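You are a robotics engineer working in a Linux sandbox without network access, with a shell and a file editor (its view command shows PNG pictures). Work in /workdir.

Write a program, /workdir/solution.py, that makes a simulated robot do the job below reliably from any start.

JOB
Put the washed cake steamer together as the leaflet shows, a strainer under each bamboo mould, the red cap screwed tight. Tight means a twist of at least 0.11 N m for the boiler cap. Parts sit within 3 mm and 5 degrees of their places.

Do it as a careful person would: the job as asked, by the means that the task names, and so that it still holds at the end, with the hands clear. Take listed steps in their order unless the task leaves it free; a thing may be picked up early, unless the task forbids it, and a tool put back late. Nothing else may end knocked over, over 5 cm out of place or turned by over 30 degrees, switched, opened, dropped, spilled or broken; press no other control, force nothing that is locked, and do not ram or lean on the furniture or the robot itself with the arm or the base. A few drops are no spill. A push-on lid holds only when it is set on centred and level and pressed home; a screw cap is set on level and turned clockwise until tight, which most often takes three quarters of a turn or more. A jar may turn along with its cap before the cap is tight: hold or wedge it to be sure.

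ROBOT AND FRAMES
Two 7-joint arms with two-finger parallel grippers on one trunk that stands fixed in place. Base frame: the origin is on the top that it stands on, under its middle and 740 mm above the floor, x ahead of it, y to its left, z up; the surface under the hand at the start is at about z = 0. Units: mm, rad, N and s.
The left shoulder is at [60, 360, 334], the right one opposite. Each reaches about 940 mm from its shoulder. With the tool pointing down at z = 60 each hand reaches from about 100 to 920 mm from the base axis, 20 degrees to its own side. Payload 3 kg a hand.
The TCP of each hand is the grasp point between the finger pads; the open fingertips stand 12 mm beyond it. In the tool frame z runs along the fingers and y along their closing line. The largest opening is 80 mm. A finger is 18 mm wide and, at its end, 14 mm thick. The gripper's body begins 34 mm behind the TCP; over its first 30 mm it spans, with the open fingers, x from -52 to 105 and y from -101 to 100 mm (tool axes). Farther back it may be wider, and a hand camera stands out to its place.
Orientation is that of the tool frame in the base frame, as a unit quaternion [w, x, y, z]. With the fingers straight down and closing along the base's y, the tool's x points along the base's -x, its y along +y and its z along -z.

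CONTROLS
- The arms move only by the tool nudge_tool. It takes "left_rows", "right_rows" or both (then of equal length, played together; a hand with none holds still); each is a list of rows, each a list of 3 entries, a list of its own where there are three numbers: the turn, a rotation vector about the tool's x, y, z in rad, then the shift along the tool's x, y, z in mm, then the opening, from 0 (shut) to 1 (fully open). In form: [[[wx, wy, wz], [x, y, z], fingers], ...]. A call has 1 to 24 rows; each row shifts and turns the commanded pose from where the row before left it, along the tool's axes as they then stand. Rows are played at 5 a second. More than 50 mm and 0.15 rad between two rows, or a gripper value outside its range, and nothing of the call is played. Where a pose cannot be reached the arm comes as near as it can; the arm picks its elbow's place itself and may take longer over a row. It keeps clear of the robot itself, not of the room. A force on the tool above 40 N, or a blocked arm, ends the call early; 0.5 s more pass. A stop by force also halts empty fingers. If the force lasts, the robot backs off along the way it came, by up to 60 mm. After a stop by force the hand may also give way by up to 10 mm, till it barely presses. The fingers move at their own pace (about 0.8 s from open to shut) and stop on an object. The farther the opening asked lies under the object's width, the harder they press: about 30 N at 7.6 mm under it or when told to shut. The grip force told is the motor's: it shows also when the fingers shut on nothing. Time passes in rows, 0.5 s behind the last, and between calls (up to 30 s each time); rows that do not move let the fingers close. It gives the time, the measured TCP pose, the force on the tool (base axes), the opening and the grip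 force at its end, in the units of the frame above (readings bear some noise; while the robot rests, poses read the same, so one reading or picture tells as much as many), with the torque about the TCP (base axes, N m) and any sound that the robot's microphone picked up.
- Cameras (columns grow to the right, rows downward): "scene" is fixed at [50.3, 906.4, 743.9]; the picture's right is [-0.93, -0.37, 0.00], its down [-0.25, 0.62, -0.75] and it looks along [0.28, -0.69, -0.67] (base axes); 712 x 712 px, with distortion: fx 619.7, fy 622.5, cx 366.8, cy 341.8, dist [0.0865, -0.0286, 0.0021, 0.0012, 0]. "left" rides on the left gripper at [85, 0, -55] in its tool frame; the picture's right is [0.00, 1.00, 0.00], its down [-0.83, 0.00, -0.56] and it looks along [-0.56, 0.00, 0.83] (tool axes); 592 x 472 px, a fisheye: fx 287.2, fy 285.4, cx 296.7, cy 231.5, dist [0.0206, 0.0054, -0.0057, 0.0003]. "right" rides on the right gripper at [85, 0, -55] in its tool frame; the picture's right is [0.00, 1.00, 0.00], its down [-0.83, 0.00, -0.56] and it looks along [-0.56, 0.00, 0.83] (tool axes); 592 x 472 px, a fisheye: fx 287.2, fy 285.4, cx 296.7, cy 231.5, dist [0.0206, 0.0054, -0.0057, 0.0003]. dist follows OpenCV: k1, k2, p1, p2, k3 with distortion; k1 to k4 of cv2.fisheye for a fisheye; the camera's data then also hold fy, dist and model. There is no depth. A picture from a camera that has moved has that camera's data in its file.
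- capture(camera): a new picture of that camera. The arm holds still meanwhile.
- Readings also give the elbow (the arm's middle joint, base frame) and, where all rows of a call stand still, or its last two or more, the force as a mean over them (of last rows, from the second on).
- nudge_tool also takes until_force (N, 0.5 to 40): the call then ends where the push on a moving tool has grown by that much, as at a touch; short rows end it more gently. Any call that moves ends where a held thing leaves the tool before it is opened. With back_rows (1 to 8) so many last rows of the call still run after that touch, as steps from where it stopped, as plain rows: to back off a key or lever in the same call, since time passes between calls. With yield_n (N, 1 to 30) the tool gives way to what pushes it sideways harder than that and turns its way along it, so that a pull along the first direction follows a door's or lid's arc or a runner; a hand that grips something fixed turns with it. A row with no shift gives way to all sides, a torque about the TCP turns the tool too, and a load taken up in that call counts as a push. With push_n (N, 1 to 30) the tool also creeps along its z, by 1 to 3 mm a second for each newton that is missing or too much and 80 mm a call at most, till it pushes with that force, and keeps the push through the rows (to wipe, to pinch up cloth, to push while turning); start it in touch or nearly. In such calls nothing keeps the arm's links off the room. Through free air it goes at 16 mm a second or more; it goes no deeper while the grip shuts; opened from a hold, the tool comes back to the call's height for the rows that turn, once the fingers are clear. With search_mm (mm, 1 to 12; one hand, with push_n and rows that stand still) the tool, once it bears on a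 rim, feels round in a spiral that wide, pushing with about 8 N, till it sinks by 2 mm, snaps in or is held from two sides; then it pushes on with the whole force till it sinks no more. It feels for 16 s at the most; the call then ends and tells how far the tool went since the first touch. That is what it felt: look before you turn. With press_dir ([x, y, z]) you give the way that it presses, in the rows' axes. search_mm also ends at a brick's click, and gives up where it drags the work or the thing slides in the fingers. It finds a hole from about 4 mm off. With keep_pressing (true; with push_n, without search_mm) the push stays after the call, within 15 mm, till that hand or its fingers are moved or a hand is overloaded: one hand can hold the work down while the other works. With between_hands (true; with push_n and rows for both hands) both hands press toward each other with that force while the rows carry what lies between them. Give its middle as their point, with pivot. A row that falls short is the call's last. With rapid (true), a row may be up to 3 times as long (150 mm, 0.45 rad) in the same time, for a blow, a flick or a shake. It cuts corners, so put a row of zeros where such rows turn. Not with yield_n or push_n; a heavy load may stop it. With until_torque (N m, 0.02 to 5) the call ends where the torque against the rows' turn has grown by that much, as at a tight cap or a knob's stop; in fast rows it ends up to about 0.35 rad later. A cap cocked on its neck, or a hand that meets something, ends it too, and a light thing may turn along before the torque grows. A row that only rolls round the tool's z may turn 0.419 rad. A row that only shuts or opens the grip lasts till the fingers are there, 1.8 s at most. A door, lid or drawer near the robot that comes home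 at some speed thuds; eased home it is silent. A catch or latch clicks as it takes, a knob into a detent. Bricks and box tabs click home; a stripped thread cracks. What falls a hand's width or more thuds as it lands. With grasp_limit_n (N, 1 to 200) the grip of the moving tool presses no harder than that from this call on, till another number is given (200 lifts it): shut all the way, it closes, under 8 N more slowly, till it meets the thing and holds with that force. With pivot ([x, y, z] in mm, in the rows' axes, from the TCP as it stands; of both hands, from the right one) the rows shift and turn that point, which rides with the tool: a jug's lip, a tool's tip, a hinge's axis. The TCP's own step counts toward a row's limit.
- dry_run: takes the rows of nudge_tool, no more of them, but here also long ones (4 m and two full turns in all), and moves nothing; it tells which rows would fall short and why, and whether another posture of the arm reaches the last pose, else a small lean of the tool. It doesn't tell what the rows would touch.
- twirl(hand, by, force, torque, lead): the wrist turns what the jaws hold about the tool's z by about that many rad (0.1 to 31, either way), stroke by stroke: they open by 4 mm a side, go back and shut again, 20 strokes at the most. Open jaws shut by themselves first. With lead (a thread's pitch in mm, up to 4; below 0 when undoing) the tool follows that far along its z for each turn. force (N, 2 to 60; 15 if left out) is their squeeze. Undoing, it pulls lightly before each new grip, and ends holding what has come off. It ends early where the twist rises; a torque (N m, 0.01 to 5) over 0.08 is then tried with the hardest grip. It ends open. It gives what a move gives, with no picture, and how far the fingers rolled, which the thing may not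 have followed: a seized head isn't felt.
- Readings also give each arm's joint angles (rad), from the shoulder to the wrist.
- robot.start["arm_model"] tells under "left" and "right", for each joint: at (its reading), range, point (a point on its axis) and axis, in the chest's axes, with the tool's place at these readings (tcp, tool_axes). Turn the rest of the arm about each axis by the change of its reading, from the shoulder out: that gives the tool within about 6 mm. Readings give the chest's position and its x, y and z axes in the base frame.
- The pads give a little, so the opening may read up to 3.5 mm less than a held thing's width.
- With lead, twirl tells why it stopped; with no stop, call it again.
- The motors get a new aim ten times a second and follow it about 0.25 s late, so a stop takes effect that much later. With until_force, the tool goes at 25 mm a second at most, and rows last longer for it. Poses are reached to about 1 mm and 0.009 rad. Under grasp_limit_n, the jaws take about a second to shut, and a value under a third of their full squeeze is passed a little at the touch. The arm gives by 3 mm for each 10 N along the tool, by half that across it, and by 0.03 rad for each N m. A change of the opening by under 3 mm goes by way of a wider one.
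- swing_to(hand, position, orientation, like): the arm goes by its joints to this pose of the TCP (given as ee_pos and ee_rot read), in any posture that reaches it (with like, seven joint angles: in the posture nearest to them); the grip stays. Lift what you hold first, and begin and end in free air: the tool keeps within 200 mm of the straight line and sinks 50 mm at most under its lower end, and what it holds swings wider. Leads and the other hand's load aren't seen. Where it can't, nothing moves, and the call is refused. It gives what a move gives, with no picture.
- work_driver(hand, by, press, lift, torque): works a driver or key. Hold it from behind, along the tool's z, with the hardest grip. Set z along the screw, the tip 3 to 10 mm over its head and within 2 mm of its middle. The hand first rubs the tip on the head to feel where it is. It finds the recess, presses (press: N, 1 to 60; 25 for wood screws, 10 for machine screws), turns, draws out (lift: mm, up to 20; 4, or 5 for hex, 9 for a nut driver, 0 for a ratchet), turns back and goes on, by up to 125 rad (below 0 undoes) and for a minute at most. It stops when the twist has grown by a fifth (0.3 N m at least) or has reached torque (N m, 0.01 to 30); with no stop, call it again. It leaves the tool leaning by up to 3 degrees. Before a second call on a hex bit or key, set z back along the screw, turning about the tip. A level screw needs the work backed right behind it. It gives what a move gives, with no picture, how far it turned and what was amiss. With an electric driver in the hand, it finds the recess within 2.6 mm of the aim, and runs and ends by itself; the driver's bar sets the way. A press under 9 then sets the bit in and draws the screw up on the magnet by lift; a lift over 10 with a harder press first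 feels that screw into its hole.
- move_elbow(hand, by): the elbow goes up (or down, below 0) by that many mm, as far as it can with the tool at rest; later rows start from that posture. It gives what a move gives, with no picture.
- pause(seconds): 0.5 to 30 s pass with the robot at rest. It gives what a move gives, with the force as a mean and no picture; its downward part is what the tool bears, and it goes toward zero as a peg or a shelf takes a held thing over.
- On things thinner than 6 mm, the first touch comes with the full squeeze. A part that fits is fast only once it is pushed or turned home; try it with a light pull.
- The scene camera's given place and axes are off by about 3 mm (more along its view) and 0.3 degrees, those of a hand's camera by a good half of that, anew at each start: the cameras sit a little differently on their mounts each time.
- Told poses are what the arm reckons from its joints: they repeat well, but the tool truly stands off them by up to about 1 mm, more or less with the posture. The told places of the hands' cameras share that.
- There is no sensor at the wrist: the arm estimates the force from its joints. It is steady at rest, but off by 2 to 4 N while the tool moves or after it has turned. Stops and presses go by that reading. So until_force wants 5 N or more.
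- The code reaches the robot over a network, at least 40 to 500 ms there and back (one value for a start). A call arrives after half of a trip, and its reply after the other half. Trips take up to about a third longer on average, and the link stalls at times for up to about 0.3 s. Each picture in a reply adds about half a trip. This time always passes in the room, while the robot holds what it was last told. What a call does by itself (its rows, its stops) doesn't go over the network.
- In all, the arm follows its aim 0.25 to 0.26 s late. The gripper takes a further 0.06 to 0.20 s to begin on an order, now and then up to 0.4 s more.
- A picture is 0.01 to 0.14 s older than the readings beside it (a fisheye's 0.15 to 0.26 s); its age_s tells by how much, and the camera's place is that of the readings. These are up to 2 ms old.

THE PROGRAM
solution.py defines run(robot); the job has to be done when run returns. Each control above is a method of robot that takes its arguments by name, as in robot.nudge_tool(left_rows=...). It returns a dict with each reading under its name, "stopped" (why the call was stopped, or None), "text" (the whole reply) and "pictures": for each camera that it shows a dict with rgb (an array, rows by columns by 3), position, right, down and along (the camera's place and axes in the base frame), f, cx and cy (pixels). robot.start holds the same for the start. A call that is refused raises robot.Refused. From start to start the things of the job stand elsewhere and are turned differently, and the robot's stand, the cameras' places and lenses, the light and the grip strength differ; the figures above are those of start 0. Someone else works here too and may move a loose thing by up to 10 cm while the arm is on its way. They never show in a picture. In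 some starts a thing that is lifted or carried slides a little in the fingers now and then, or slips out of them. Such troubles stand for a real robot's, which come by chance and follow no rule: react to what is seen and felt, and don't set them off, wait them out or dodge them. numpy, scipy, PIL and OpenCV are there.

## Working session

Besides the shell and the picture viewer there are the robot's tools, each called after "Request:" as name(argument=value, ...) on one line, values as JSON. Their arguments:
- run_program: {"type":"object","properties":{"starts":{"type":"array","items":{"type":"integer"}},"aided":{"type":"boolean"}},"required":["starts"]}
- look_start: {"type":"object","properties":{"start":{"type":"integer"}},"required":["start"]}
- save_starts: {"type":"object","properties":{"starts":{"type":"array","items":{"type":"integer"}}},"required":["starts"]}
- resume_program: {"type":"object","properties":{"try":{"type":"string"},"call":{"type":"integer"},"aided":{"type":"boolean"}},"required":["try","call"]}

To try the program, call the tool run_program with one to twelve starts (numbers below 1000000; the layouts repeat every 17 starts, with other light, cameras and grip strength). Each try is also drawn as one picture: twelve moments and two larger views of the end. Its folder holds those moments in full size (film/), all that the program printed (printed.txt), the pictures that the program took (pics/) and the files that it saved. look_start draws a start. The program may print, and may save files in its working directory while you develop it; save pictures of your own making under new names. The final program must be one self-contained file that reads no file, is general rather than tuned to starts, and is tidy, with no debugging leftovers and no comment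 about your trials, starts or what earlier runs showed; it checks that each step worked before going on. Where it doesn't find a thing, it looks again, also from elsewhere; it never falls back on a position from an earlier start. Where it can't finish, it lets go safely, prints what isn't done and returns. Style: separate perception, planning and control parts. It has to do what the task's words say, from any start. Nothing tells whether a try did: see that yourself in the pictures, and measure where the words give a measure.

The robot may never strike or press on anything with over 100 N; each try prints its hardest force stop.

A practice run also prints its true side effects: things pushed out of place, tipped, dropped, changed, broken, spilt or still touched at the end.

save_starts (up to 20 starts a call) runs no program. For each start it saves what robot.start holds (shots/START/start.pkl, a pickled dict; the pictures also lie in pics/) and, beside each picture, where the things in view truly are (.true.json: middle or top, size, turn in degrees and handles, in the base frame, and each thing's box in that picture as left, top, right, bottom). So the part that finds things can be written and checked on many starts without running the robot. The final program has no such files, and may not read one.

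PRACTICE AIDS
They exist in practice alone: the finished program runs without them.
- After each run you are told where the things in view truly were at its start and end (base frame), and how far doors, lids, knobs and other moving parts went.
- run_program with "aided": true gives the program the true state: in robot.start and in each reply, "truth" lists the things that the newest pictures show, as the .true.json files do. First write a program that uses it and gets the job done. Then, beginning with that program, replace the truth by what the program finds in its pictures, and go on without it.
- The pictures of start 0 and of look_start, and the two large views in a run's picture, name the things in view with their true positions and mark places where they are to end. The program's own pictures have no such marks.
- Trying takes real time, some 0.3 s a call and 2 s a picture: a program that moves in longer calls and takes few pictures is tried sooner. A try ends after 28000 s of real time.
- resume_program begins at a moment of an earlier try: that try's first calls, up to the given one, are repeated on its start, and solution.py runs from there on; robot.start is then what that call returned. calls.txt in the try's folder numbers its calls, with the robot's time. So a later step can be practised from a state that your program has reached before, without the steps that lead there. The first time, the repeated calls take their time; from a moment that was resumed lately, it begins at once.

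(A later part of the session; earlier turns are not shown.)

```bash
cd /workdir && cat src/30_control.py dev/aided.py dev/log.py build.py
```

```text
# ======================================================================================
# Control: one arm
# ======================================================================================

class Trouble(Exception):
    """A step did not work out; the job goes on from what is seen next."""


class Hand:
    """Moves one arm and keeps its latest readings."""

    def __init__(self, robot, side):
        self.robot, self.side = robot, side
        self.arm = Arm(side, robot.start["arm_model"][side], np.array(robot.start["chest position"]))
        self.load, self.grasp = None, None      # what it holds, and the tool's pose in that thing's frame
        self.read(robot.start)
        self.aim, self.opening = self.pose, self.width

    def read(self, reply):
        w, x, y, z = reply[self.side + "_ee_rot"]
        self.pose = pose(reply[self.side + "_ee_pos"], Rotation.from_quat([x, y, z, w]).as_matrix())
        self.posture = self.arm.from_reading(reply[self.side + "_joint angles"])
        self.width = reply[self.side + "_width"]
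        self.stopped = reply["stopped"]
        if self.stopped:
            self.aim = self.pose
        if self.load is not None and self.width < 2 * self.load.kind.radius - 8:
            lost, self.load = self.load, None
            raise Trouble(f"the {lost.kind.name} has left the fingers")

    def nudge(self, rows, **options):
        self.read(self.robot.nudge_tool(**{self.side + "_rows": rows}, **options))

    def move(self, target, step=15.0, until_force=None):
        """Straight to a pose. With until_force it tells whether it touched something on the way."""
        distance, angle = separation(self.aim, target)
        poses = [self.aim, *between(self.aim, target, int(max(distance / step, angle / 0.08)) + 1)]
        rows = [[Rotation.from_matrix(change[:3, :3]).as_rotvec().tolist(), change[:3, 3].tolist(),
                 self.opening / FULL_OPENING] for change in (invert(a) @ b for a, b in zip(poses, poses[1:]))]
        self.aim = target
        for first in range(0, len(rows), 24):
            self.nudge(rows[first:first + 24], **({"until_force": until_force} if until_force else {}))
            if self.stopped and until_force is None:
                raise Trouble(f"the {self.side} arm was stopped: {self.stopped}")
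            if self.stopped:
                return True
        return False

    def trim(self, target):
        """Takes out what the arm has fallen short of a pose."""
        for _ in range(3):
            distance, angle = separation(self.pose, target)
            if distance < 0.45 and angle < 0.012:
                return
            self.move(pose(self.aim[:3, 3] + target[:3, 3] - self.pose[:3, 3],
                           target[:3, :3] @ self.pose[:3, :3].T @ self.aim[:3, :3]))

    def swing(self, posture):
        target = self.arm.tool_pose(posture)
        x, y, z, w = Rotation.from_matrix(target[:3, :3]).as_quat()
        reply = self.robot.swing_to(hand=self.side, position=target[:3, 3].tolist(), orientation=[w, x, y, z],
                                    like=self.arm.to_reading(posture).tolist())
        self.aim = target
        self.read(reply)
        if self.stopped:
            raise Trouble(f"the {self.side} arm was stopped: {self.stopped}")

    def set_fingers(self, opening):
        self.load = None
        if abs(opening - self.opening) > 3:
            self.opening = opening
            self.nudge([[[0, 0, 0], [0, 0, 0], opening / FULL_OPENING]])

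    def grip(self, thing):
        self.set_fingers(0.0)
        if abs(self.width - 2 * thing.kind.radius + 1) > 3:
            raise Trouble(f"the fingers shut to {self.width:.0f} mm, which is no {thing.kind.name}")
        self.load, self.grasp = thing, invert(thing.pose) @ self.pose

    def twirl(self, angle, torque):
        """Screws what stands between the fingers. Gives how far they rolled and whether the twist stopped them."""
        self.load = None
        reply = self.robot.twirl(hand=self.side, by=angle, force=25, torque=torque, lead=THREAD_PITCH)
        self.read(reply)
        self.aim, self.opening = self.pose, self.width
        return reply["fingers rolled"], "rose to the torque" in reply["text"]

    def capture(self):
        return self.robot.capture(camera=self.side)["pictures"][self.side]


# ======================================================================================
# Control: the job
# ======================================================================================

@dataclass(eq=False)
class Step:
    kind: Kind
    nozzle: int = None
    thing: Thing = None


class Job:
    def __init__(self, robot):
        self.robot = robot
        self.hands = {side: Hand(robot, side) for side in OTHER}
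        self.scene = Scene(fixed_camera=np.array(robot.start["pictures"]["scene"]["position"], float))
        self.sight = Sight(self.scene)
        self.planner = Planner(self.scene, {side: hand.arm for side, hand in self.hands.items()})
        self.steps = [Step(CAP), Step(PLATE)] + [Step(kind, n) for kind in (STRAINER, MOULD) for n in range(4)]
        self.cap_tight = False

    # ---- getting about

    @property
    def postures(self):
        return {side: hand.posture for side, hand in self.hands.items()}

    def travel(self, hand, goal):
        """Swings an arm to a posture through free air. False if there is no way."""
        other = self.hands[OTHER[hand.side]]
        for _ in range(6):
            if effort(hand.posture, goal) < 0.1 and separation(hand.pose, hand.arm.tool_pose(goal))[0] < 4:
                return True
            load, grasp = (hand.load, hand.grasp) if hand.load else (None, None)
            space = self.planner.space(hand.side, hand.width, TRAVEL, load, grasp, other.posture)
            way = find_way(space, hand.posture, goal, self.planner.rng, grasp[2, :3] if load else None,
                           0.35 if load and load.kind is PLATE else 0.7)
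            if way is None:
                return False
            try:
                for posture in way:
                    hand.swing(posture)
                    if effort(hand.posture, posture) > 0.1:
                        break
                else:
                    return True
            except self.robot.Refused as refusal:
                print("another way is needed:", refusal)
        return False

    def rest(self, hand):
        if not self.travel(hand, self.planner.rest[hand.side]):
            raise Trouble(f"the {hand.side} arm finds no way to rest")

    def go(self, side, posture):
        """Brings one arm to a posture, with the other one at rest."""
        self.rest(self.hands[OTHER[side]])
        return self.travel(self.hands[side], posture)

    # ---- looking

    def look(self, hand):
        view = self.sight.view(hand.capture(), hand.side, hand.width)
        self.sight.take_in(view, hand.load)
        return view

    def look_over(self, point, height, **choices):
        for side, posture in self.planner.lookouts(point, height, self.postures, **choices)[:4]:
            if self.go(side, posture):
                return self.look(self.hands[side])
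        return None

    def survey(self):
        views = [self.sight.view(picture, name if name in OTHER else None, FULL_OPENING)
                 for name, picture in self.robot.start["pictures"].items()]
        right = self.hands["right"]
        reach = bulk(right.arm, right.posture)
        self.scene.walls = [pose([0, (reach[:, 1] - reach[:, 3]).min() - 25, 0], turn_z(-np.pi / 2)), pose([790, 0, 0])]
        for hand in self.hands.values():
            hand.move(shifted(hand.pose, 70 * UP))
        for side, y in (("left", -30), ("left", 220), ("left", 470), ("right", -280)):
            views.append(self.look_over([320, y], 370, sides=[side], yaws=[0]))
        self.sight.survey([view for view in views if view])
        wall = self.scene.walls[0][1, 3]
        if wall < -600:
            self.look_over([320, wall + 210], 370, sides=["right"], yaws=[0])

    # ---- picking and placing

    def seat(self, step):
        if step.nozzle is None:
            return self.scene.boiler @ pose(CAP_SEAT if step.kind is CAP else PLATE_SEAT)
        return self.steps[1].thing.pose @ pose(np.append(NOZZLES[step.nozzle, :2], NOZZLE_FOOT))

    def take(self, thing, seat):
        """Grips a thing and lifts it; gives the hand that holds it."""
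        avoid = []
        for _ in range(6):
            way = self.planner.pick(thing, seat, self.postures, avoid)
            if way is None:
                break
            hand, width = self.hands[way.side], opening_for(thing.kind)
            hand.set_fingers(width)
            expected = thing.pose[:3, 3].copy()
            if not self.go(way.side, way.posture):
                avoid.append((way.side, way.posture))
                continue
            if not self.sight.locate(self.look(hand), thing):
                raise Trouble(f"the {thing.kind.name} is no longer where it was")
            _, above, down = shifted(way.poses, thing.pose[:3, 3] - expected)
            if np.linalg.norm(thing.pose[:3, 3] - expected) > 15 or not self.planner.can_follow(
                    way.side, hand.posture, [above, down], width, thing):
                continue
            near = shifted(down, (thing.kind.height - thing.kind.grip + 20) * UP)
            hand.move(above)
            hand.move(near)
            hand.trim(near)
            if hand.move(shifted(hand.aim, down[:3, 3] - near[:3, 3]), 4, until_force=10):
                hand.move(above)
                raise Trouble(f"the hand met something on its way down to the {thing.kind.name}")
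            hand.grip(thing)
            hand.move(above, 8)
            return hand
        raise Trouble(f"no way to grip the {thing.kind.name}")

    def check_load(self, hand):
        """Looks how the held thing sits in the fingers."""
        view = self.look(hand)
        hand.grasp = self.sight.grasp(view, hand.load, hand.grasp, hand.pose)
        return view

    def put(self, hand, step):
        thing = hand.load
        self.check_load(hand)
        for way in self.planner.place(hand.side, thing, hand.grasp, self.seat(step), hand.posture)[:12:3]:
            spin = invert(self.seat(step)) @ way.poses[2] @ invert(hand.grasp)
            if self.go(hand.side, way.posture):
                break
        else:
            raise Trouble(f"no way to bring the {thing.kind.name} to its place")
        self.sight.locate_seat(self.check_load(hand), step, self.steps)
        seat = self.seat(step) @ spin
        above = shifted(seat @ hand.grasp, (way.poses[1, 2, 3] - way.poses[2, 2, 3]) * UP)
        hand.move(above)
        hand.move(shifted(seat @ hand.grasp, (thing.kind.overlap + 6) * UP), 10)
        self.check_load(hand)
        near = shifted(seat @ hand.grasp, (thing.kind.overlap + 4) * UP)
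        hand.move(shifted(hand.aim, near[:3, 3] - hand.pose[:3, 3]))
        hand.trim(near)
        hand.move(shifted(hand.aim, -(thing.kind.overlap + 8) * UP), 2, until_force=6)
        print("touch at", (hand.pose @ invert(hand.grasp))[2, 3] - seat[2, 3])
        thing.pose = hand.pose @ invert(hand.grasp)
        hand.set_fingers(opening_for(thing.kind))
        hand.move(above)
        thing.pose, thing.fitted, step.thing = seat, True, thing
        self.sight.locate(self.look(hand), thing)

    def screw(self, cap):
        way = self.planner.screwing(cap, self.postures)
        hand = self.hands[way.side]
        hand.set_fingers(opening_for(CAP))
        self.go(way.side, way.posture)
        expected = cap.pose[:3, 3].copy()
        self.sight.locate(self.look(hand), cap)
        _, above, down = shifted(way.poses, cap.pose[:3, 3] - expected)
        hand.move(shifted(down, 20 * UP))
        hand.trim(shifted(down, 20 * UP))
        hand.move(shifted(hand.aim, -20 * UP), 4)
        for _ in range(8):
            rolled, tight = hand.twirl(4.0, 0.25)
            print("twirl", rolled, tight, hand.pose[:3, 3], hand.posture.round(2))
            self.look(hand)
            if tight and rolled < 0.15:
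                break
        hand.move(shifted(hand.pose, 70 * UP))
        self.sight.locate(self.look(hand), cap)
        self.cap_tight = True

    def run(self):
        self.survey()
        for _ in range(16):
            step = next((step for step in self.steps if step.thing is None), None)
            if step is None:
                break
            try:
                if not self.scene.loose(step.kind):
                    raise Trouble(f"no {step.kind.name} is seen")
                if step.kind is PLATE:
                    self.sight.locate_boiler([self.look_over(self.scene.boiler[:3, 3], 300, yaws=[yaw])
                                              for yaw in (0, np.pi / 2)])
                thing = self.scene.loose(step.kind)[0]
                self.put(self.take(thing, self.seat(step)), step)
                if step.kind is CAP:
                    self.screw(thing)
            except Trouble as trouble:
                print(trouble)
                self.recover()
        for hand in self.hands.values():
            self.rest(hand)

    def recover(self):
        for hand in self.hands.values():
            if hand.pose[2, 3] < 200:
                self.look(hand)
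                hand.set_fingers(max(hand.width + 12, 50))
                hand.move(shifted(hand.pose, 70 * UP))
                self.look(hand)
        for y in (-300, 0, 300):
            self.look_over([320, y], 370, yaws=[0])


def run(robot):
    Job(robot).run()


# ---------------------------------------------------------------- aided stand-in for perception
KINDS = {"boiler cap": CAP, "nozzle plate": PLATE, "steam strainer": STRAINER, "bamboo mould": MOULD}
def true_pose(t, kind):
    return pose([t["centre"][0], t["centre"][1], t["centre"][2] - kind.height / 2 if t["tilt"] else t["foot_top_z"][0]], turn_z(np.radians(t["yaw"])))
class Sight:
    def __init__(self, scene): self.scene, self.pending = scene, []
    def view(self, picture, side, width):
        v = View(picture, side, width); v.truth = picture["truth"]; return v
    def survey(self, views):
        sc = self.scene
        for v in views:
            for t in v.truth:
                c, y = t["centre"], np.radians(t["yaw"])
                if "steamer boiler" in t["name"]: sc.boiler = pose([c[0], c[1], 0], turn_z(y))
                elif "leaflet" in t["name"]: sc.leaflet = pose([c[0], c[1], 0], turn_z(y + np.pi / 2)) @ pose([-96.5, 0, 0])
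                elif "tray" in t["name"] and not any(abs(T[1, 3] - c[1]) < 50 for T in sc.trays): sc.trays.append(pose([c[0], c[1], 0], turn_z(y + np.pi / 2)))
        sc.walls = [pose([0, sc.boiler[1, 3] - 560, 0], turn_z(-np.pi / 2)), pose([790, 0, 0])]
        for v in views: self.take_in(v, None)
        print("trays", [T[:2, 3] for T in sc.trays], "things", [(t.kind.name, t.pose[:3, 3]) for t in sc.things])
    def take_in(self, view, load):
        for t in view.truth:
            if "steamer boiler" in t["name"] and self.scene.boiler is not None:
                B = pose([t["centre"][0], t["centre"][1], 0], turn_z(np.radians(t["yaw"])))
                if np.abs(B - self.scene.boiler).max() > 0.01: print("    BOILER now", t["centre"], t["yaw"])
                self.scene.boiler = B
            kind = KINDS.get(t["name"])
            if kind is None: continue
            P = true_pose(t, kind)
            if load is not None and load.kind is kind and np.linalg.norm(P[:3, 3] + kind.grip * UP - view.position) < 125:
                print("    held", t["centre"], t["yaw"], t["tilt"], t["foot_top_z"]); continue
            same = [x for x in self.scene.things if x.kind is kind and x is not load]
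            near = min(same, key=lambda x: np.linalg.norm(x.pose[:3, 3] - P[:3, 3]), default=None)
            total = len([x for x in self.scene.things if x.kind is kind])
            if near is not None and np.linalg.norm(near.pose[:3, 3] - P[:3, 3]) < 25: near.pose = P
            elif total < (1 if kind in (CAP, PLATE) else 4): self.scene.things.append(Thing(kind, P))
            else:
                seen = [true_pose(u, kind)[:3, 3] for u in view.truth if u["name"] == t["name"]]
                gone = [x for x in same if not x.fitted and all(np.linalg.norm(x.pose[:3, 3] - s) > 25 for s in seen)]
                if gone:
                    x = min(gone, key=lambda x: np.linalg.norm(x.pose[:3, 3] - P[:3, 3]))
                    print("    MOVED", kind.name, x.pose[:3, 3], "->", t["centre"], t["tilt"]); x.pose = P
            if t["tilt"] > 2: print("    TILT", t)
    def locate(self, view, thing):
        for t in view.truth:
            if KINDS.get(t["name"]) is thing.kind and np.linalg.norm(true_pose(t, thing.kind)[:3, 3] - thing.pose[:3, 3]) < 25:
                print("    at", t["name"], t["centre"], t["yaw"], t["tilt"], t["foot_top_z"]); return True
        return False
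    def grasp(self, view, thing, grasp, tool):
        guess = tool @ invert(grasp)
        for t in view.truth:
            if KINDS.get(t["name"]) is thing.kind:
                P = true_pose(t, thing.kind)
                if np.linalg.norm(P[:3, 3] - guess[:3, 3]) < 30:
                    d = tool[:3, :3].T @ (P[:3, 3] - guess[:3, 3]); print("    in hand off by", d, "tilt", t["tilt"])
                    if thing.kind is PLATE: return invert(P) @ tool
                    if np.linalg.norm(d) > 2: return invert(shifted(guess, P[:3, 3] - guess[:3, 3])) @ tool
        return grasp
    def locate_seat(self, view, step, steps): pass
    def locate_boiler(self, views): pass


# ---------------------------------------------------------------- development only
import pickle, time, traceback, sys, builtins
LOG = []
def _brief(reply, side):
    if side + "_ee_pos" not in reply: return ""
    extra = [l for l in reply["text"].split("\n") if not l.startswith(("chest", "left_", "right_", "time", "right joints", "left joints"))]
    return "%s w%.1f F%s %s" % (reply[side + "_ee_pos"], reply[side + "_width"], reply[side + "_wrist_force"], " | ".join(extra)[:330])
class Spy:
    def __init__(self, robot):
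        self._r, self.start, self.Refused, self.n = robot, robot.start, robot.Refused, 0
        self._keep("start", {}, robot.start)
    def _keep(self, name, kw, reply):
        r = dict(reply); tag = [f.name for f in traceback.extract_stack()[:-2] if f.filename == __file__][-6:]
        r["pictures"] = {c: dict(p, rgb=cv2.imencode(".png", p["rgb"])[1]) for c, p in reply.get("pictures", {}).items()}
        LOG.append((self.n, name, kw, r, tag))
    def __getattr__(self, name):
        def call(**kw):
            side = kw.get("hand") or kw.get("camera") or ("left" if "left_rows" in kw else "right")
            try: reply = getattr(self._r, name)(**kw)
            except self.Refused as e:
                self.n += 1; print("  #%d %s REFUSED %s" % (self.n, name, e)); raise
            self.n += 1
            self._keep(name, kw, reply)
            if "truth" in reply:
                Spy.truth = reply["truth"]
                for p in reply.get("pictures", {}).values(): p["truth"] = reply["truth"]
            note = ""
            if name == "swing_to": note = "dq%.3f" % np.abs(np.array(reply[side + "_joint angles"]) - kw["like"]).max()
            if name == "nudge_tool": note = "%d rows %s" % (len(kw[side + "_rows"]), {k: v for k, v in kw.items() if "rows" not in k} or "")
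            print("  #%d t%.0f %s %s %s %s %s" % (self.n, reply.get("time", 0), "/".join(LOG[-1][4][-4:-2]), name[:5], side[0], note, _brief(reply, side)))
            return reply
        return call
_run = run
def run(robot):
    np.set_printoptions(precision=2, suppress=True, linewidth=200)
    for p in robot.start["pictures"].values(): p["truth"] = robot.start.get("truth")
    try: _run(Spy(robot))
    except Exception: traceback.print_exc(file=sys.stdout)
    finally: pickle.dump(LOG, open("log.pkl", "wb"))
import sys,glob,os
def source(extra=()):
    return ''.join(open(f).read() for f in sorted(glob.glob('/workdir/src/[0-9]*.py'))+list(extra))
def load(extra=()):
    import types
    m=types.ModuleType('sol'); sys.modules['sol']=m
    open('/tmp/sol_dev.py','w').write(source(extra))
    exec(compile(source(extra),'/tmp/sol_dev.py','exec'),m.__dict__); return m
if __name__=='__main__':
    open('/workdir/solution.py','w').write(source(['/workdir/dev/'+e+'.py' for e in sys.argv[1:]]))
```

```bash
cd /workdir && grep -n "REFUSED\|out of reach\|another way\|no way\|fingers shut\|no longer" runs/009_start4/printed.txt | cut -c1-420 | head -70
```

```text
145:  #105 swing_to REFUSED it found no way there; nothing moved
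146:another way is needed: it found no way there; nothing moved
147:  #106 swing_to REFUSED it found no way there; nothing moved
148:another way is needed: it found no way there; nothing moved
149:  #107 swing_to REFUSED it found no way there; nothing moved
150:another way is needed: it found no way there; nothing moved
151:  #108 swing_to REFUSED it found no way there; nothing moved
152:another way is needed: it found no way there; nothing moved
153:  #109 swing_to REFUSED it found no way there; nothing moved
154:another way is needed: it found no way there; nothing moved
155:  #110 swing_to REFUSED it found no way there; nothing moved
156:another way is needed: it found no way there; nothing moved
163:  #116 t271 run/take nudge r 6 rows {'until_force': 10} [216.0, 349.2, 42.5] w44.9 F[-0.1, -0.1, 0.0] right hand out of reach, approached as far as the arm can: row 1 (row 1: the arm would meet the robot's body; short by 4.0 mm and 0.0 rad)
165:the fingers shut to 0 mm, which is no strainer
181:  #133 swing_to REFUSED it found no way there; nothing moved
182:another way is needed: it found no way there; nothing moved
183:  #134 swing_to REFUSED it found no way there; nothing moved
184:another way is needed: it found no way there; nothing moved
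185:  #135 swing_to REFUSED it found no way there; nothing moved
186:another way is needed: it found no way there; nothing moved
187:  #136 swing_to REFUSED it found no way there; nothing moved
188:another way is needed: it found no way there; nothing moved
189:  #137 swing_to REFUSED it found no way there; nothing moved
190:another way is needed: it found no way there; nothing moved
191:  #138 swing_to REFUSED it found no way there; nothing moved
192:another way is needed: it found no way there; nothing moved
201:  #146 t312 run/take nudge r 6 rows {'until_force': 10} [215.7, 349.5, 43.2] w44.9 F[0.0, -0.2, 0.1] right hand out of reach, approached as far as the arm can: row 1 (row 1: the arm would meet the robot's body; short by 4.0 mm and 0.0 rad)
203:the fingers shut to 0 mm, which is no strainer
219:  #163 swing_to REFUSED it found no way there; nothing moved
220:another way is needed: it found no way there; nothing moved
221:  #164 swing_to REFUSED it found no way there; nothing moved
222:another way is needed: it found no way there; nothing moved
223:  #165 swing_to REFUSED it found no way there; nothing moved
224:another way is needed: it found no way there; nothing moved
225:  #166 swing_to REFUSED it found no way there; nothing moved
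226:another way is needed: it found no way there; nothing moved
227:  #167 swing_to REFUSED it found no way there; nothing moved
228:another way is needed: it found no way there; nothing moved
229:  #168 swing_to REFUSED it found no way there; nothing moved
230:another way is needed: it found no way there; nothing moved
239:  #176 t355 run/take nudge r 6 rows {'until_force': 10} [216.1, 349.0, 39.9] w45.2 F[-0.3, -0.3, 0.7] right hand out of reach, approached as far as the arm can: row 2 (row 2: the arm would meet the robot's body; short by 4.0 mm and 0.0 rad)
241:the fingers shut to 0 mm, which is no strainer
257:  #193 swing_to REFUSED it found no way there; nothing moved
258:another way is needed: it found no way there; nothing moved
259:  #194 swing_to REFUSED it found no way there; nothing moved
260:another way is needed: it found no way there; nothing moved
261:  #195 swing_to REFUSED it found no way there; nothing moved
262:another way is needed: it found no way there; nothing moved
263:  #196 swing_to REFUSED it found no way there; nothing moved
264:another way is needed: it found no way there; nothing moved
265:  #197 swing_to REFUSED it found no way there; nothing moved
266:another way is needed: it found no way there; nothing moved
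267:  #198 swing_to REFUSED it found no way there; nothing moved
268:another way is needed: it found no way there; nothing moved
275:  #204 t394 run/take nudge r 6 rows {'until_force': 10} [216.2, 349.1, 43.2] w44.7 F[-0.2, 0.2, 0.0] right hand out of reach, approached as far as the arm can: row 1 (row 1: the arm would meet the robot's body; short by 4.0 mm and 0.0 rad)
277:the fingers shut to 0 mm, which is no strainer
293:  #221 swing_to REFUSED it found no way there; nothing moved
294:another way is needed: it found no way there; nothing moved
295:  #222 swing_to REFUSED it found no way there; nothing moved
296:another way is needed: it found no way there; nothing moved
297:  #223 swing_to REFUSED it found no way there; nothing moved
298:another way is needed: it found no way there; nothing moved
299:  #224 swing_to REFUSED it found no way there; nothing moved
300:another way is needed: it found no way there; nothing moved
301:  #225 swing_to REFUSED it found no way there; nothing moved
302:another way is needed: it found no way there; nothing moved
303:  #226 swing_to REFUSED it found no way there; nothing moved
304:another way is needed: it found no way there; nothing moved
312:  #233 t434 run/take nudge r 6 rows {'until_force': 10} [216.2, 349.0, 42.7] w44.9 F[-0.1, 0.0, 0.1] right hand out of reach, approached as far as the arm can: row 1 (row 1: the arm would meet the robot's body; short by 3.0 mm and 0.0 rad)
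314:the fingers shut to 0 mm, which is no strainer
```

```bash
cd /workdir && sed -n 100,330p runs/009_start4/printed.txt | cut -c1-230 | grep -v "^    at\|held\|in hand" | head -150
```

```text
  #73 t213 run/put nudge r 5 rows  [331.3, 67.6, 137.6] w27.3 F[0.6, 2.2, -1.4] 
  #74 t0 put/check_load captu r  
  #75 t215 run/put nudge r 1 rows  [331.2, 67.7, 135.5] w27.3 F[-0.5, 2.4, -1.4] 
  #76 t218 run/put nudge r 10 rows {'until_force': 6} [331.2, 68.0, 122.1] w27.3 F[0.3, 0.4, -4.3] stopped in row 10 (right hand): the force on the tool changed by as much as was asked; the commanded pose now lies on the row's lin
touch at 0.4965811602805843
  #77 t219 run/put nudge r 1 rows  [331.2, 68.1, 122.2] w54.2 F[0.1, 0.4, -1.8] 
  #78 t221 run/put nudge r 4 rows  [331.0, 66.8, 181.9] w54.2 F[0.9, 0.6, -1.8] 
  #79 t0 run/put captu r  
  #80 t224 run/take nudge r 1 rows  [331.1, 66.9, 181.9] w45.2 F[0.9, 0.0, -1.9] 
  #81 t225 take/go swing r dq0.012 [330.6, 67.4, 262.0] w45.2 F[-0.8, 1.9, -2.1] 
  #82 t227 take/go swing r dq0.034 [300.0, 210.7, 80.8] w45.2 F[-0.9, 0.2, -0.3] 
  #83 t0 run/take captu r  
  #84 t229 run/take nudge r 1 rows  [300.0, 210.7, 81.0] w45.2 F[-0.8, 0.2, -0.2] 
  #85 t230 run/take nudge r 3 rows  [300.2, 211.3, 43.2] w45.2 F[-0.5, -1.2, 0.8] 
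  #86 t231 take/trim nudge r 1 rows  [299.1, 210.6, 42.7] w45.2 F[-0.9, -1.2, -0.3] 
  #87 t232 take/trim nudge r 1 rows  [299.2, 211.0, 43.5] w45.2 F[-0.1, -1.4, -0.9] 
  #88 t233 take/trim nudge r 1 rows  [300.3, 211.1, 43.0] w45.2 F[-0.7, -0.9, -1.2] 
  #89 t235 run/take nudge r 6 rows {'until_force': 10} [300.3, 211.0, 21.2] w45.2 F[1.0, 1.5, 2.3] 
  #90 t237 take/grip nudge r 1 rows  [300.3, 210.9, 20.8] w31.0 F[1.1, 1.5, 2.2] 
  #91 t239 run/take nudge r 8 rows  [299.9, 211.0, 81.4] w31.0 F[0.6, 0.0, 0.0] 
  #92 t0 put/check_load captu r  
  #93 t241 put/go swing r dq0.041 [364.2, 219.4, 141.3] w31.0 F[-2.1, 1.4, -0.4] 
  #94 t244 put/go swing r dq0.024 [408.9, 22.9, 175.4] w31.0 F[1.9, 2.5, -0.2] 
  #95 t0 put/check_load captu r  
  #96 t245 run/put nudge r 3 rows  [377.6, 12.0, 175.7] w31.0 F[2.0, 2.4, 0.2] 
  #97 t247 run/put nudge r 4 rows  [377.7, 11.8, 136.7] w31.0 F[-0.4, 2.1, 0.2] 
  #98 t0 put/check_load captu r  
  #99 t248 run/put nudge r 1 rows  [377.6, 11.8, 134.8] w31.0 F[0.6, 0.9, -0.5] 
  #100 t252 run/put nudge r 12 rows {'until_force': 6} [378.0, 11.8, 117.1] w31.0 F[-0.7, 0.9, 0.7] stopped in row 12 (right hand): the force on the tool changed by as much as was asked; the commanded pose now lies on the row's li
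touch at 1.2062165558744482
  #101 t253 run/put nudge r 1 rows  [377.9, 11.8, 117.1] w44.9 F[-0.7, 1.1, 0.0] 
  #102 t255 run/put nudge r 4 rows  [378.1, 12.0, 176.1] w44.9 F[-1.5, 0.5, 0.2] 
  #103 t0 run/put captu r  
  #104 t259 take/go swing r dq0.021 [377.4, 11.9, 366.2] w44.9 F[0.7, 1.4, -0.6] 
  #105 swing_to REFUSED it found no way there; nothing moved
another way is needed: it found no way there; nothing moved
  #106 swing_to REFUSED it found no way there; nothing moved
another way is needed: it found no way there; nothing moved
  #107 swing_to REFUSED it found no way there; nothing moved
another way is needed: it found no way there; nothing moved
  #108 swing_to REFUSED it found no way there; nothing moved
another way is needed: it found no way there; nothing moved
  #109 swing_to REFUSED it found no way there; nothing moved
another way is needed: it found no way there; nothing moved
  #110 swing_to REFUSED it found no way there; nothing moved
another way is needed: it found no way there; nothing moved
  #111 t266 take/go swing r dq0.008 [215.8, 349.3, 81.4] w44.9 F[0.2, -0.6, 0.9] 
  #112 t0 run/take captu r  
  #113 t267 run/take nudge r 1 rows  [216.1, 349.1, 81.2] w44.9 F[0.3, 0.2, 0.8] 
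  #114 t269 run/take nudge r 3 rows  [216.2, 348.8, 43.4] w44.9 F[0.1, 0.0, -0.2] 
  #115 t270 take/trim nudge r 1 rows  [216.0, 349.2, 42.6] w44.9 F[0.1, 1.0, -1.5] 
  #116 t271 run/take nudge r 6 rows {'until_force': 10} [216.0, 349.2, 42.5] w44.9 F[-0.1, -0.1, 0.0] right hand out of reach, approached as far as the arm can: row 1 (row 1: the arm would meet the robot's body; short by 4.0 mm an
  #117 t272 take/grip nudge r 1 rows  [216.0, 349.2, 42.4] w0.0 F[-0.2, -0.5, 0.1] 
the fingers shut to 0 mm, which is no strainer
  #118 t0 run/recover captu r  
  #119 t274 run/recover nudge r 1 rows  [216.0, 349.2, 42.4] w49.9 F[0.2, -0.3, 0.2] 
  #120 t276 run/recover nudge r 7 rows  [215.8, 348.3, 134.2] w49.9 F[1.2, -0.4, 0.4] 
  #121 t0 run/recover captu r  
  #122 t279 look_over/go swing r dq0.013 [427.7, 31.5, 233.8] w49.9 F[1.3, 0.0, 2.4] 
  #123 t281 look_over/go swing r dq0.012 [359.1, -300.1, 276.4] w49.9 F[1.5, 0.8, 1.0] 
  #124 t0 recover/look_over captu r  
  #125 t283 look_over/go swing r dq0.016 [358.7, 0.7, 276.2] w49.9 F[1.2, -1.6, 2.9] 
  #126 t0 recover/look_over captu r  
  #127 t286 go/rest swing r dq0.016 [380.1, -360.0, 600.3] w49.9 F[1.3, 1.3, 1.3] 
  #128 t289 look_over/go swing l dq0.017 [359.6, 299.8, 276.3] w54.5 F[-0.7, 0.5, -0.2] 
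  #129 t0 recover/look_over captu l  
  #130 t293 run/take nudge r 1 rows  [380.1, -360.1, 600.3] w44.9 F[-0.2, 0.8, 1.9] 
  #131 t295 go/rest swing l dq0.047 [380.4, 360.6, 600.0] w54.5 F[-0.6, 0.1, -2.8] 
  #132 t297 take/go swing r dq0.026 [549.1, -25.1, 300.9] w44.9 F[-0.1, -1.0, 2.3] 
  #133 swing_to REFUSED it found no way there; nothing moved
another way is needed: it found no way there; nothing moved
  #134 swing_to REFUSED it found no way there; nothing moved
another way is needed: it found no way there; nothing moved
  #135 swing_to REFUSED it found no way there; nothing moved
another way is needed: it found no way there; nothing moved
  #136 swing_to REFUSED it found no way there; nothing moved
another way is needed: it found no way there; nothing moved
  #137 swing_to REFUSED it found no way there; nothing moved
another way is needed: it found no way there; nothing moved
  #138 swing_to REFUSED it found no way there; nothing moved
another way is needed: it found no way there; nothing moved
  #139 t305 take/go swing r dq0.016 [215.7, 349.5, 80.6] w44.9 F[1.9, -0.9, 2.9] 
  #140 t0 run/take captu r  
  #141 t307 run/take nudge r 1 rows  [216.0, 349.3, 80.7] w44.9 F[1.2, -0.5, 2.1] 
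  #142 t308 run/take nudge r 3 rows  [215.9, 349.3, 43.8] w44.9 F[1.9, -1.2, 0.9] 
  #143 t309 take/trim nudge r 1 rows  [215.7, 349.5, 43.2] w44.9 F[2.6, -0.9, 0.7] 
  #144 t310 take/trim nudge r 1 rows  [215.8, 349.5, 43.2] w44.9 F[2.2, -0.9, 0.7] 
  #145 t311 take/trim nudge r 1 rows  [215.7, 349.5, 43.2] w44.9 F[2.5, -1.3, 0.4] 
  #146 t312 run/take nudge r 6 rows {'until_force': 10} [215.7, 349.5, 43.2] w44.9 F[0.0, -0.2, 0.1] right hand out of reach, approached as far as the arm can: row 1 (row 1: the arm would meet the robot's body; short by 4.0 mm and
  #147 t314 take/grip nudge r 1 rows  [215.8, 349.5, 43.2] w0.0 F[-0.1, -0.2, 0.2] 
the fingers shut to 0 mm, which is no strainer
  #148 t0 run/recover captu r  
  #149 t316 run/recover nudge r 1 rows  [215.8, 349.5, 43.2] w50.2 F[-0.3, 0.1, 0.2] 
  #150 t319 run/recover nudge r 7 rows  [216.5, 349.9, 135.8] w50.2 F[-2.3, 1.7, 0.2] 
  #151 t0 run/recover captu r  
  #152 t321 look_over/go swing r dq0.005 [428.2, 31.2, 229.1] w50.2 F[-3.0, 2.1, 2.7] 
  #153 t324 look_over/go swing r dq0.004 [360.0, -299.5, 276.5] w50.2 F[-0.4, 1.4, 3.8] 
  #154 t0 recover/look_over captu r  
  #155 t326 look_over/go swing r dq0.016 [359.2, 1.0, 277.0] w50.2 F[-2.6, -0.5, 1.1] 
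  #156 t0 recover/look_over captu r  
  #157 t329 go/rest swing r dq0.019 [380.1, -359.7, 600.7] w50.2 F[-1.1, 1.1, 0.1] 
  #158 t331 look_over/go swing l dq0.012 [359.3, 300.5, 276.2] w54.5 F[2.9, 1.6, -1.5] 
  #159 t0 recover/look_over captu l  
  #160 t335 run/take nudge r 1 rows  [379.7, -360.0, 600.2] w45.2 F[-1.2, 0.9, 0.7] 
  #161 t338 go/rest swing l dq0.014 [379.9, 360.1, 600.1] w54.5 F[3.9, 0.2, -3.0] 
  #162 t340 take/go swing r dq0.013 [549.5, -24.7, 301.4] w45.2 F[-2.2, 0.0, 2.2] 
  #163 swing_to REFUSED it found no way there; nothing moved
another way is needed: it found no way there; nothing moved
  #164 swing_to REFUSED it found no way there; nothing moved
another way is needed: it found no way there; nothing moved
  #165 swing_to REFUSED it found no way there; nothing moved
another way is needed: it found no way there; nothing moved
  #166 swing_to REFUSED it found no way there; nothing moved
another way is needed: it found no way there; nothing moved
  #167 swing_to REFUSED it found no way there; nothing moved
another way is needed: it found no way there; nothing moved
  #168 swing_to REFUSED it found no way there; nothing moved
another way is needed: it found no way there; nothing moved
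  #169 t348 take/go swing r dq0.022 [215.5, 349.1, 80.7] w45.2 F[-0.5, 0.1, 2.9] 
  #170 t0 run/take captu r  
  #171 t349 run/take nudge r 1 rows  [215.8, 349.0, 81.0] w45.2 F[-1.0, 0.5, 2.9] 
  #172 t350 run/take nudge r 3 rows  [215.9, 349.7, 42.6] w45.2 F[-1.2, 1.1, 2.5] 
  #173 t351 take/trim nudge r 1 rows  [215.9, 348.2, 44.1] w45.2 F[-1.4, 1.7, 1.1] 
  #174 t352 take/trim nudge r 1 rows  [216.0, 349.0, 42.2] w45.2 F[-1.8, 1.0, 2.1] 
  #175 t353 take/trim nudge r 1 rows  [216.1, 349.1, 43.3] w45.2 F[-1.0, 0.6, 1.6] 
  #176 t355 run/take nudge r 6 rows {'until_force': 10} [216.1, 349.0, 39.9] w45.2 F[-0.3, -0.3, 0.7] right hand out of reach, approached as far as the arm can: row 2 (row 2: the arm would meet the robot's body; short by 4.0 mm an
  #177 t356 take/grip nudge r 1 rows  [216.1, 348.9, 39.9] w0.0 F[-0.3, -0.6, 0.8] 
the fingers shut to 0 mm, which is no strainer
  #178 t0 run/recover captu r  
  #179 t358 run/recover nudge r 1 rows  [216.1, 348.9, 39.8] w49.6 F[-0.2, -0.6, 0.6] 
  #180 t360 run/recover nudge r 6 rows  [216.2, 348.6, 128.5] w49.6 F[0.2, -0.5, -1.6] 
  #181 t0 run/recover captu r  
  #182 t363 look_over/go swing r dq0.007 [428.0, 31.1, 225.7] w49.6 F[-0.7, 1.4, -0.3] 
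  #183 t365 look_over/go swing r dq0.014 [358.9, -300.2, 276.8] w49.6 F[-1.6, 0.8, 0.7] 
  #184 t0 recover/look_over captu r  
  #185 t367 look_over/go swing r dq0.005 [359.4, 0.3, 276.6] w49.6 F[-0.7, -0.5, -1.9] 
  #186 t0 recover/look_over captu r  
  #187 t370 go/rest swing r dq0.049 [379.8, -360.5, 600.4] w49.6 F[-0.3, 1.4, -0.2] 
  #188 t372 look_over/go swing l dq0.003 [359.4, 300.1, 276.9] w54.5 F[2.1, 2.2, 0.3] 
  #189 t0 recover/look_over captu l  
  #190 t376 run/take nudge r 1 rows  [380.0, -360.4, 600.1] w44.7 F[-1.0, 0.4, 0.4] 
  #191 t379 go/rest swing l dq0.005 [380.3, 360.4, 600.2] w54.5 F[1.2, 1.0, -2.1] 
  #192 t381 take/go swing r dq0.008 [550.2, -27.5, 302.0] w44.7 F[-0.6, -2.0, 0.4] 
  #193 swing_to REFUSED it found no way there; nothing moved
another way is needed: it found no way there; nothing moved
  #194 swing_to REFUSED it found no way there; nothing moved
another way is needed: it found no way there; nothing moved
  #195 swing_to REFUSED it found no way there; nothing moved
another way is needed: it found no way there; nothing moved
  #196 swing_to REFUSED it found no way there; nothing moved
```

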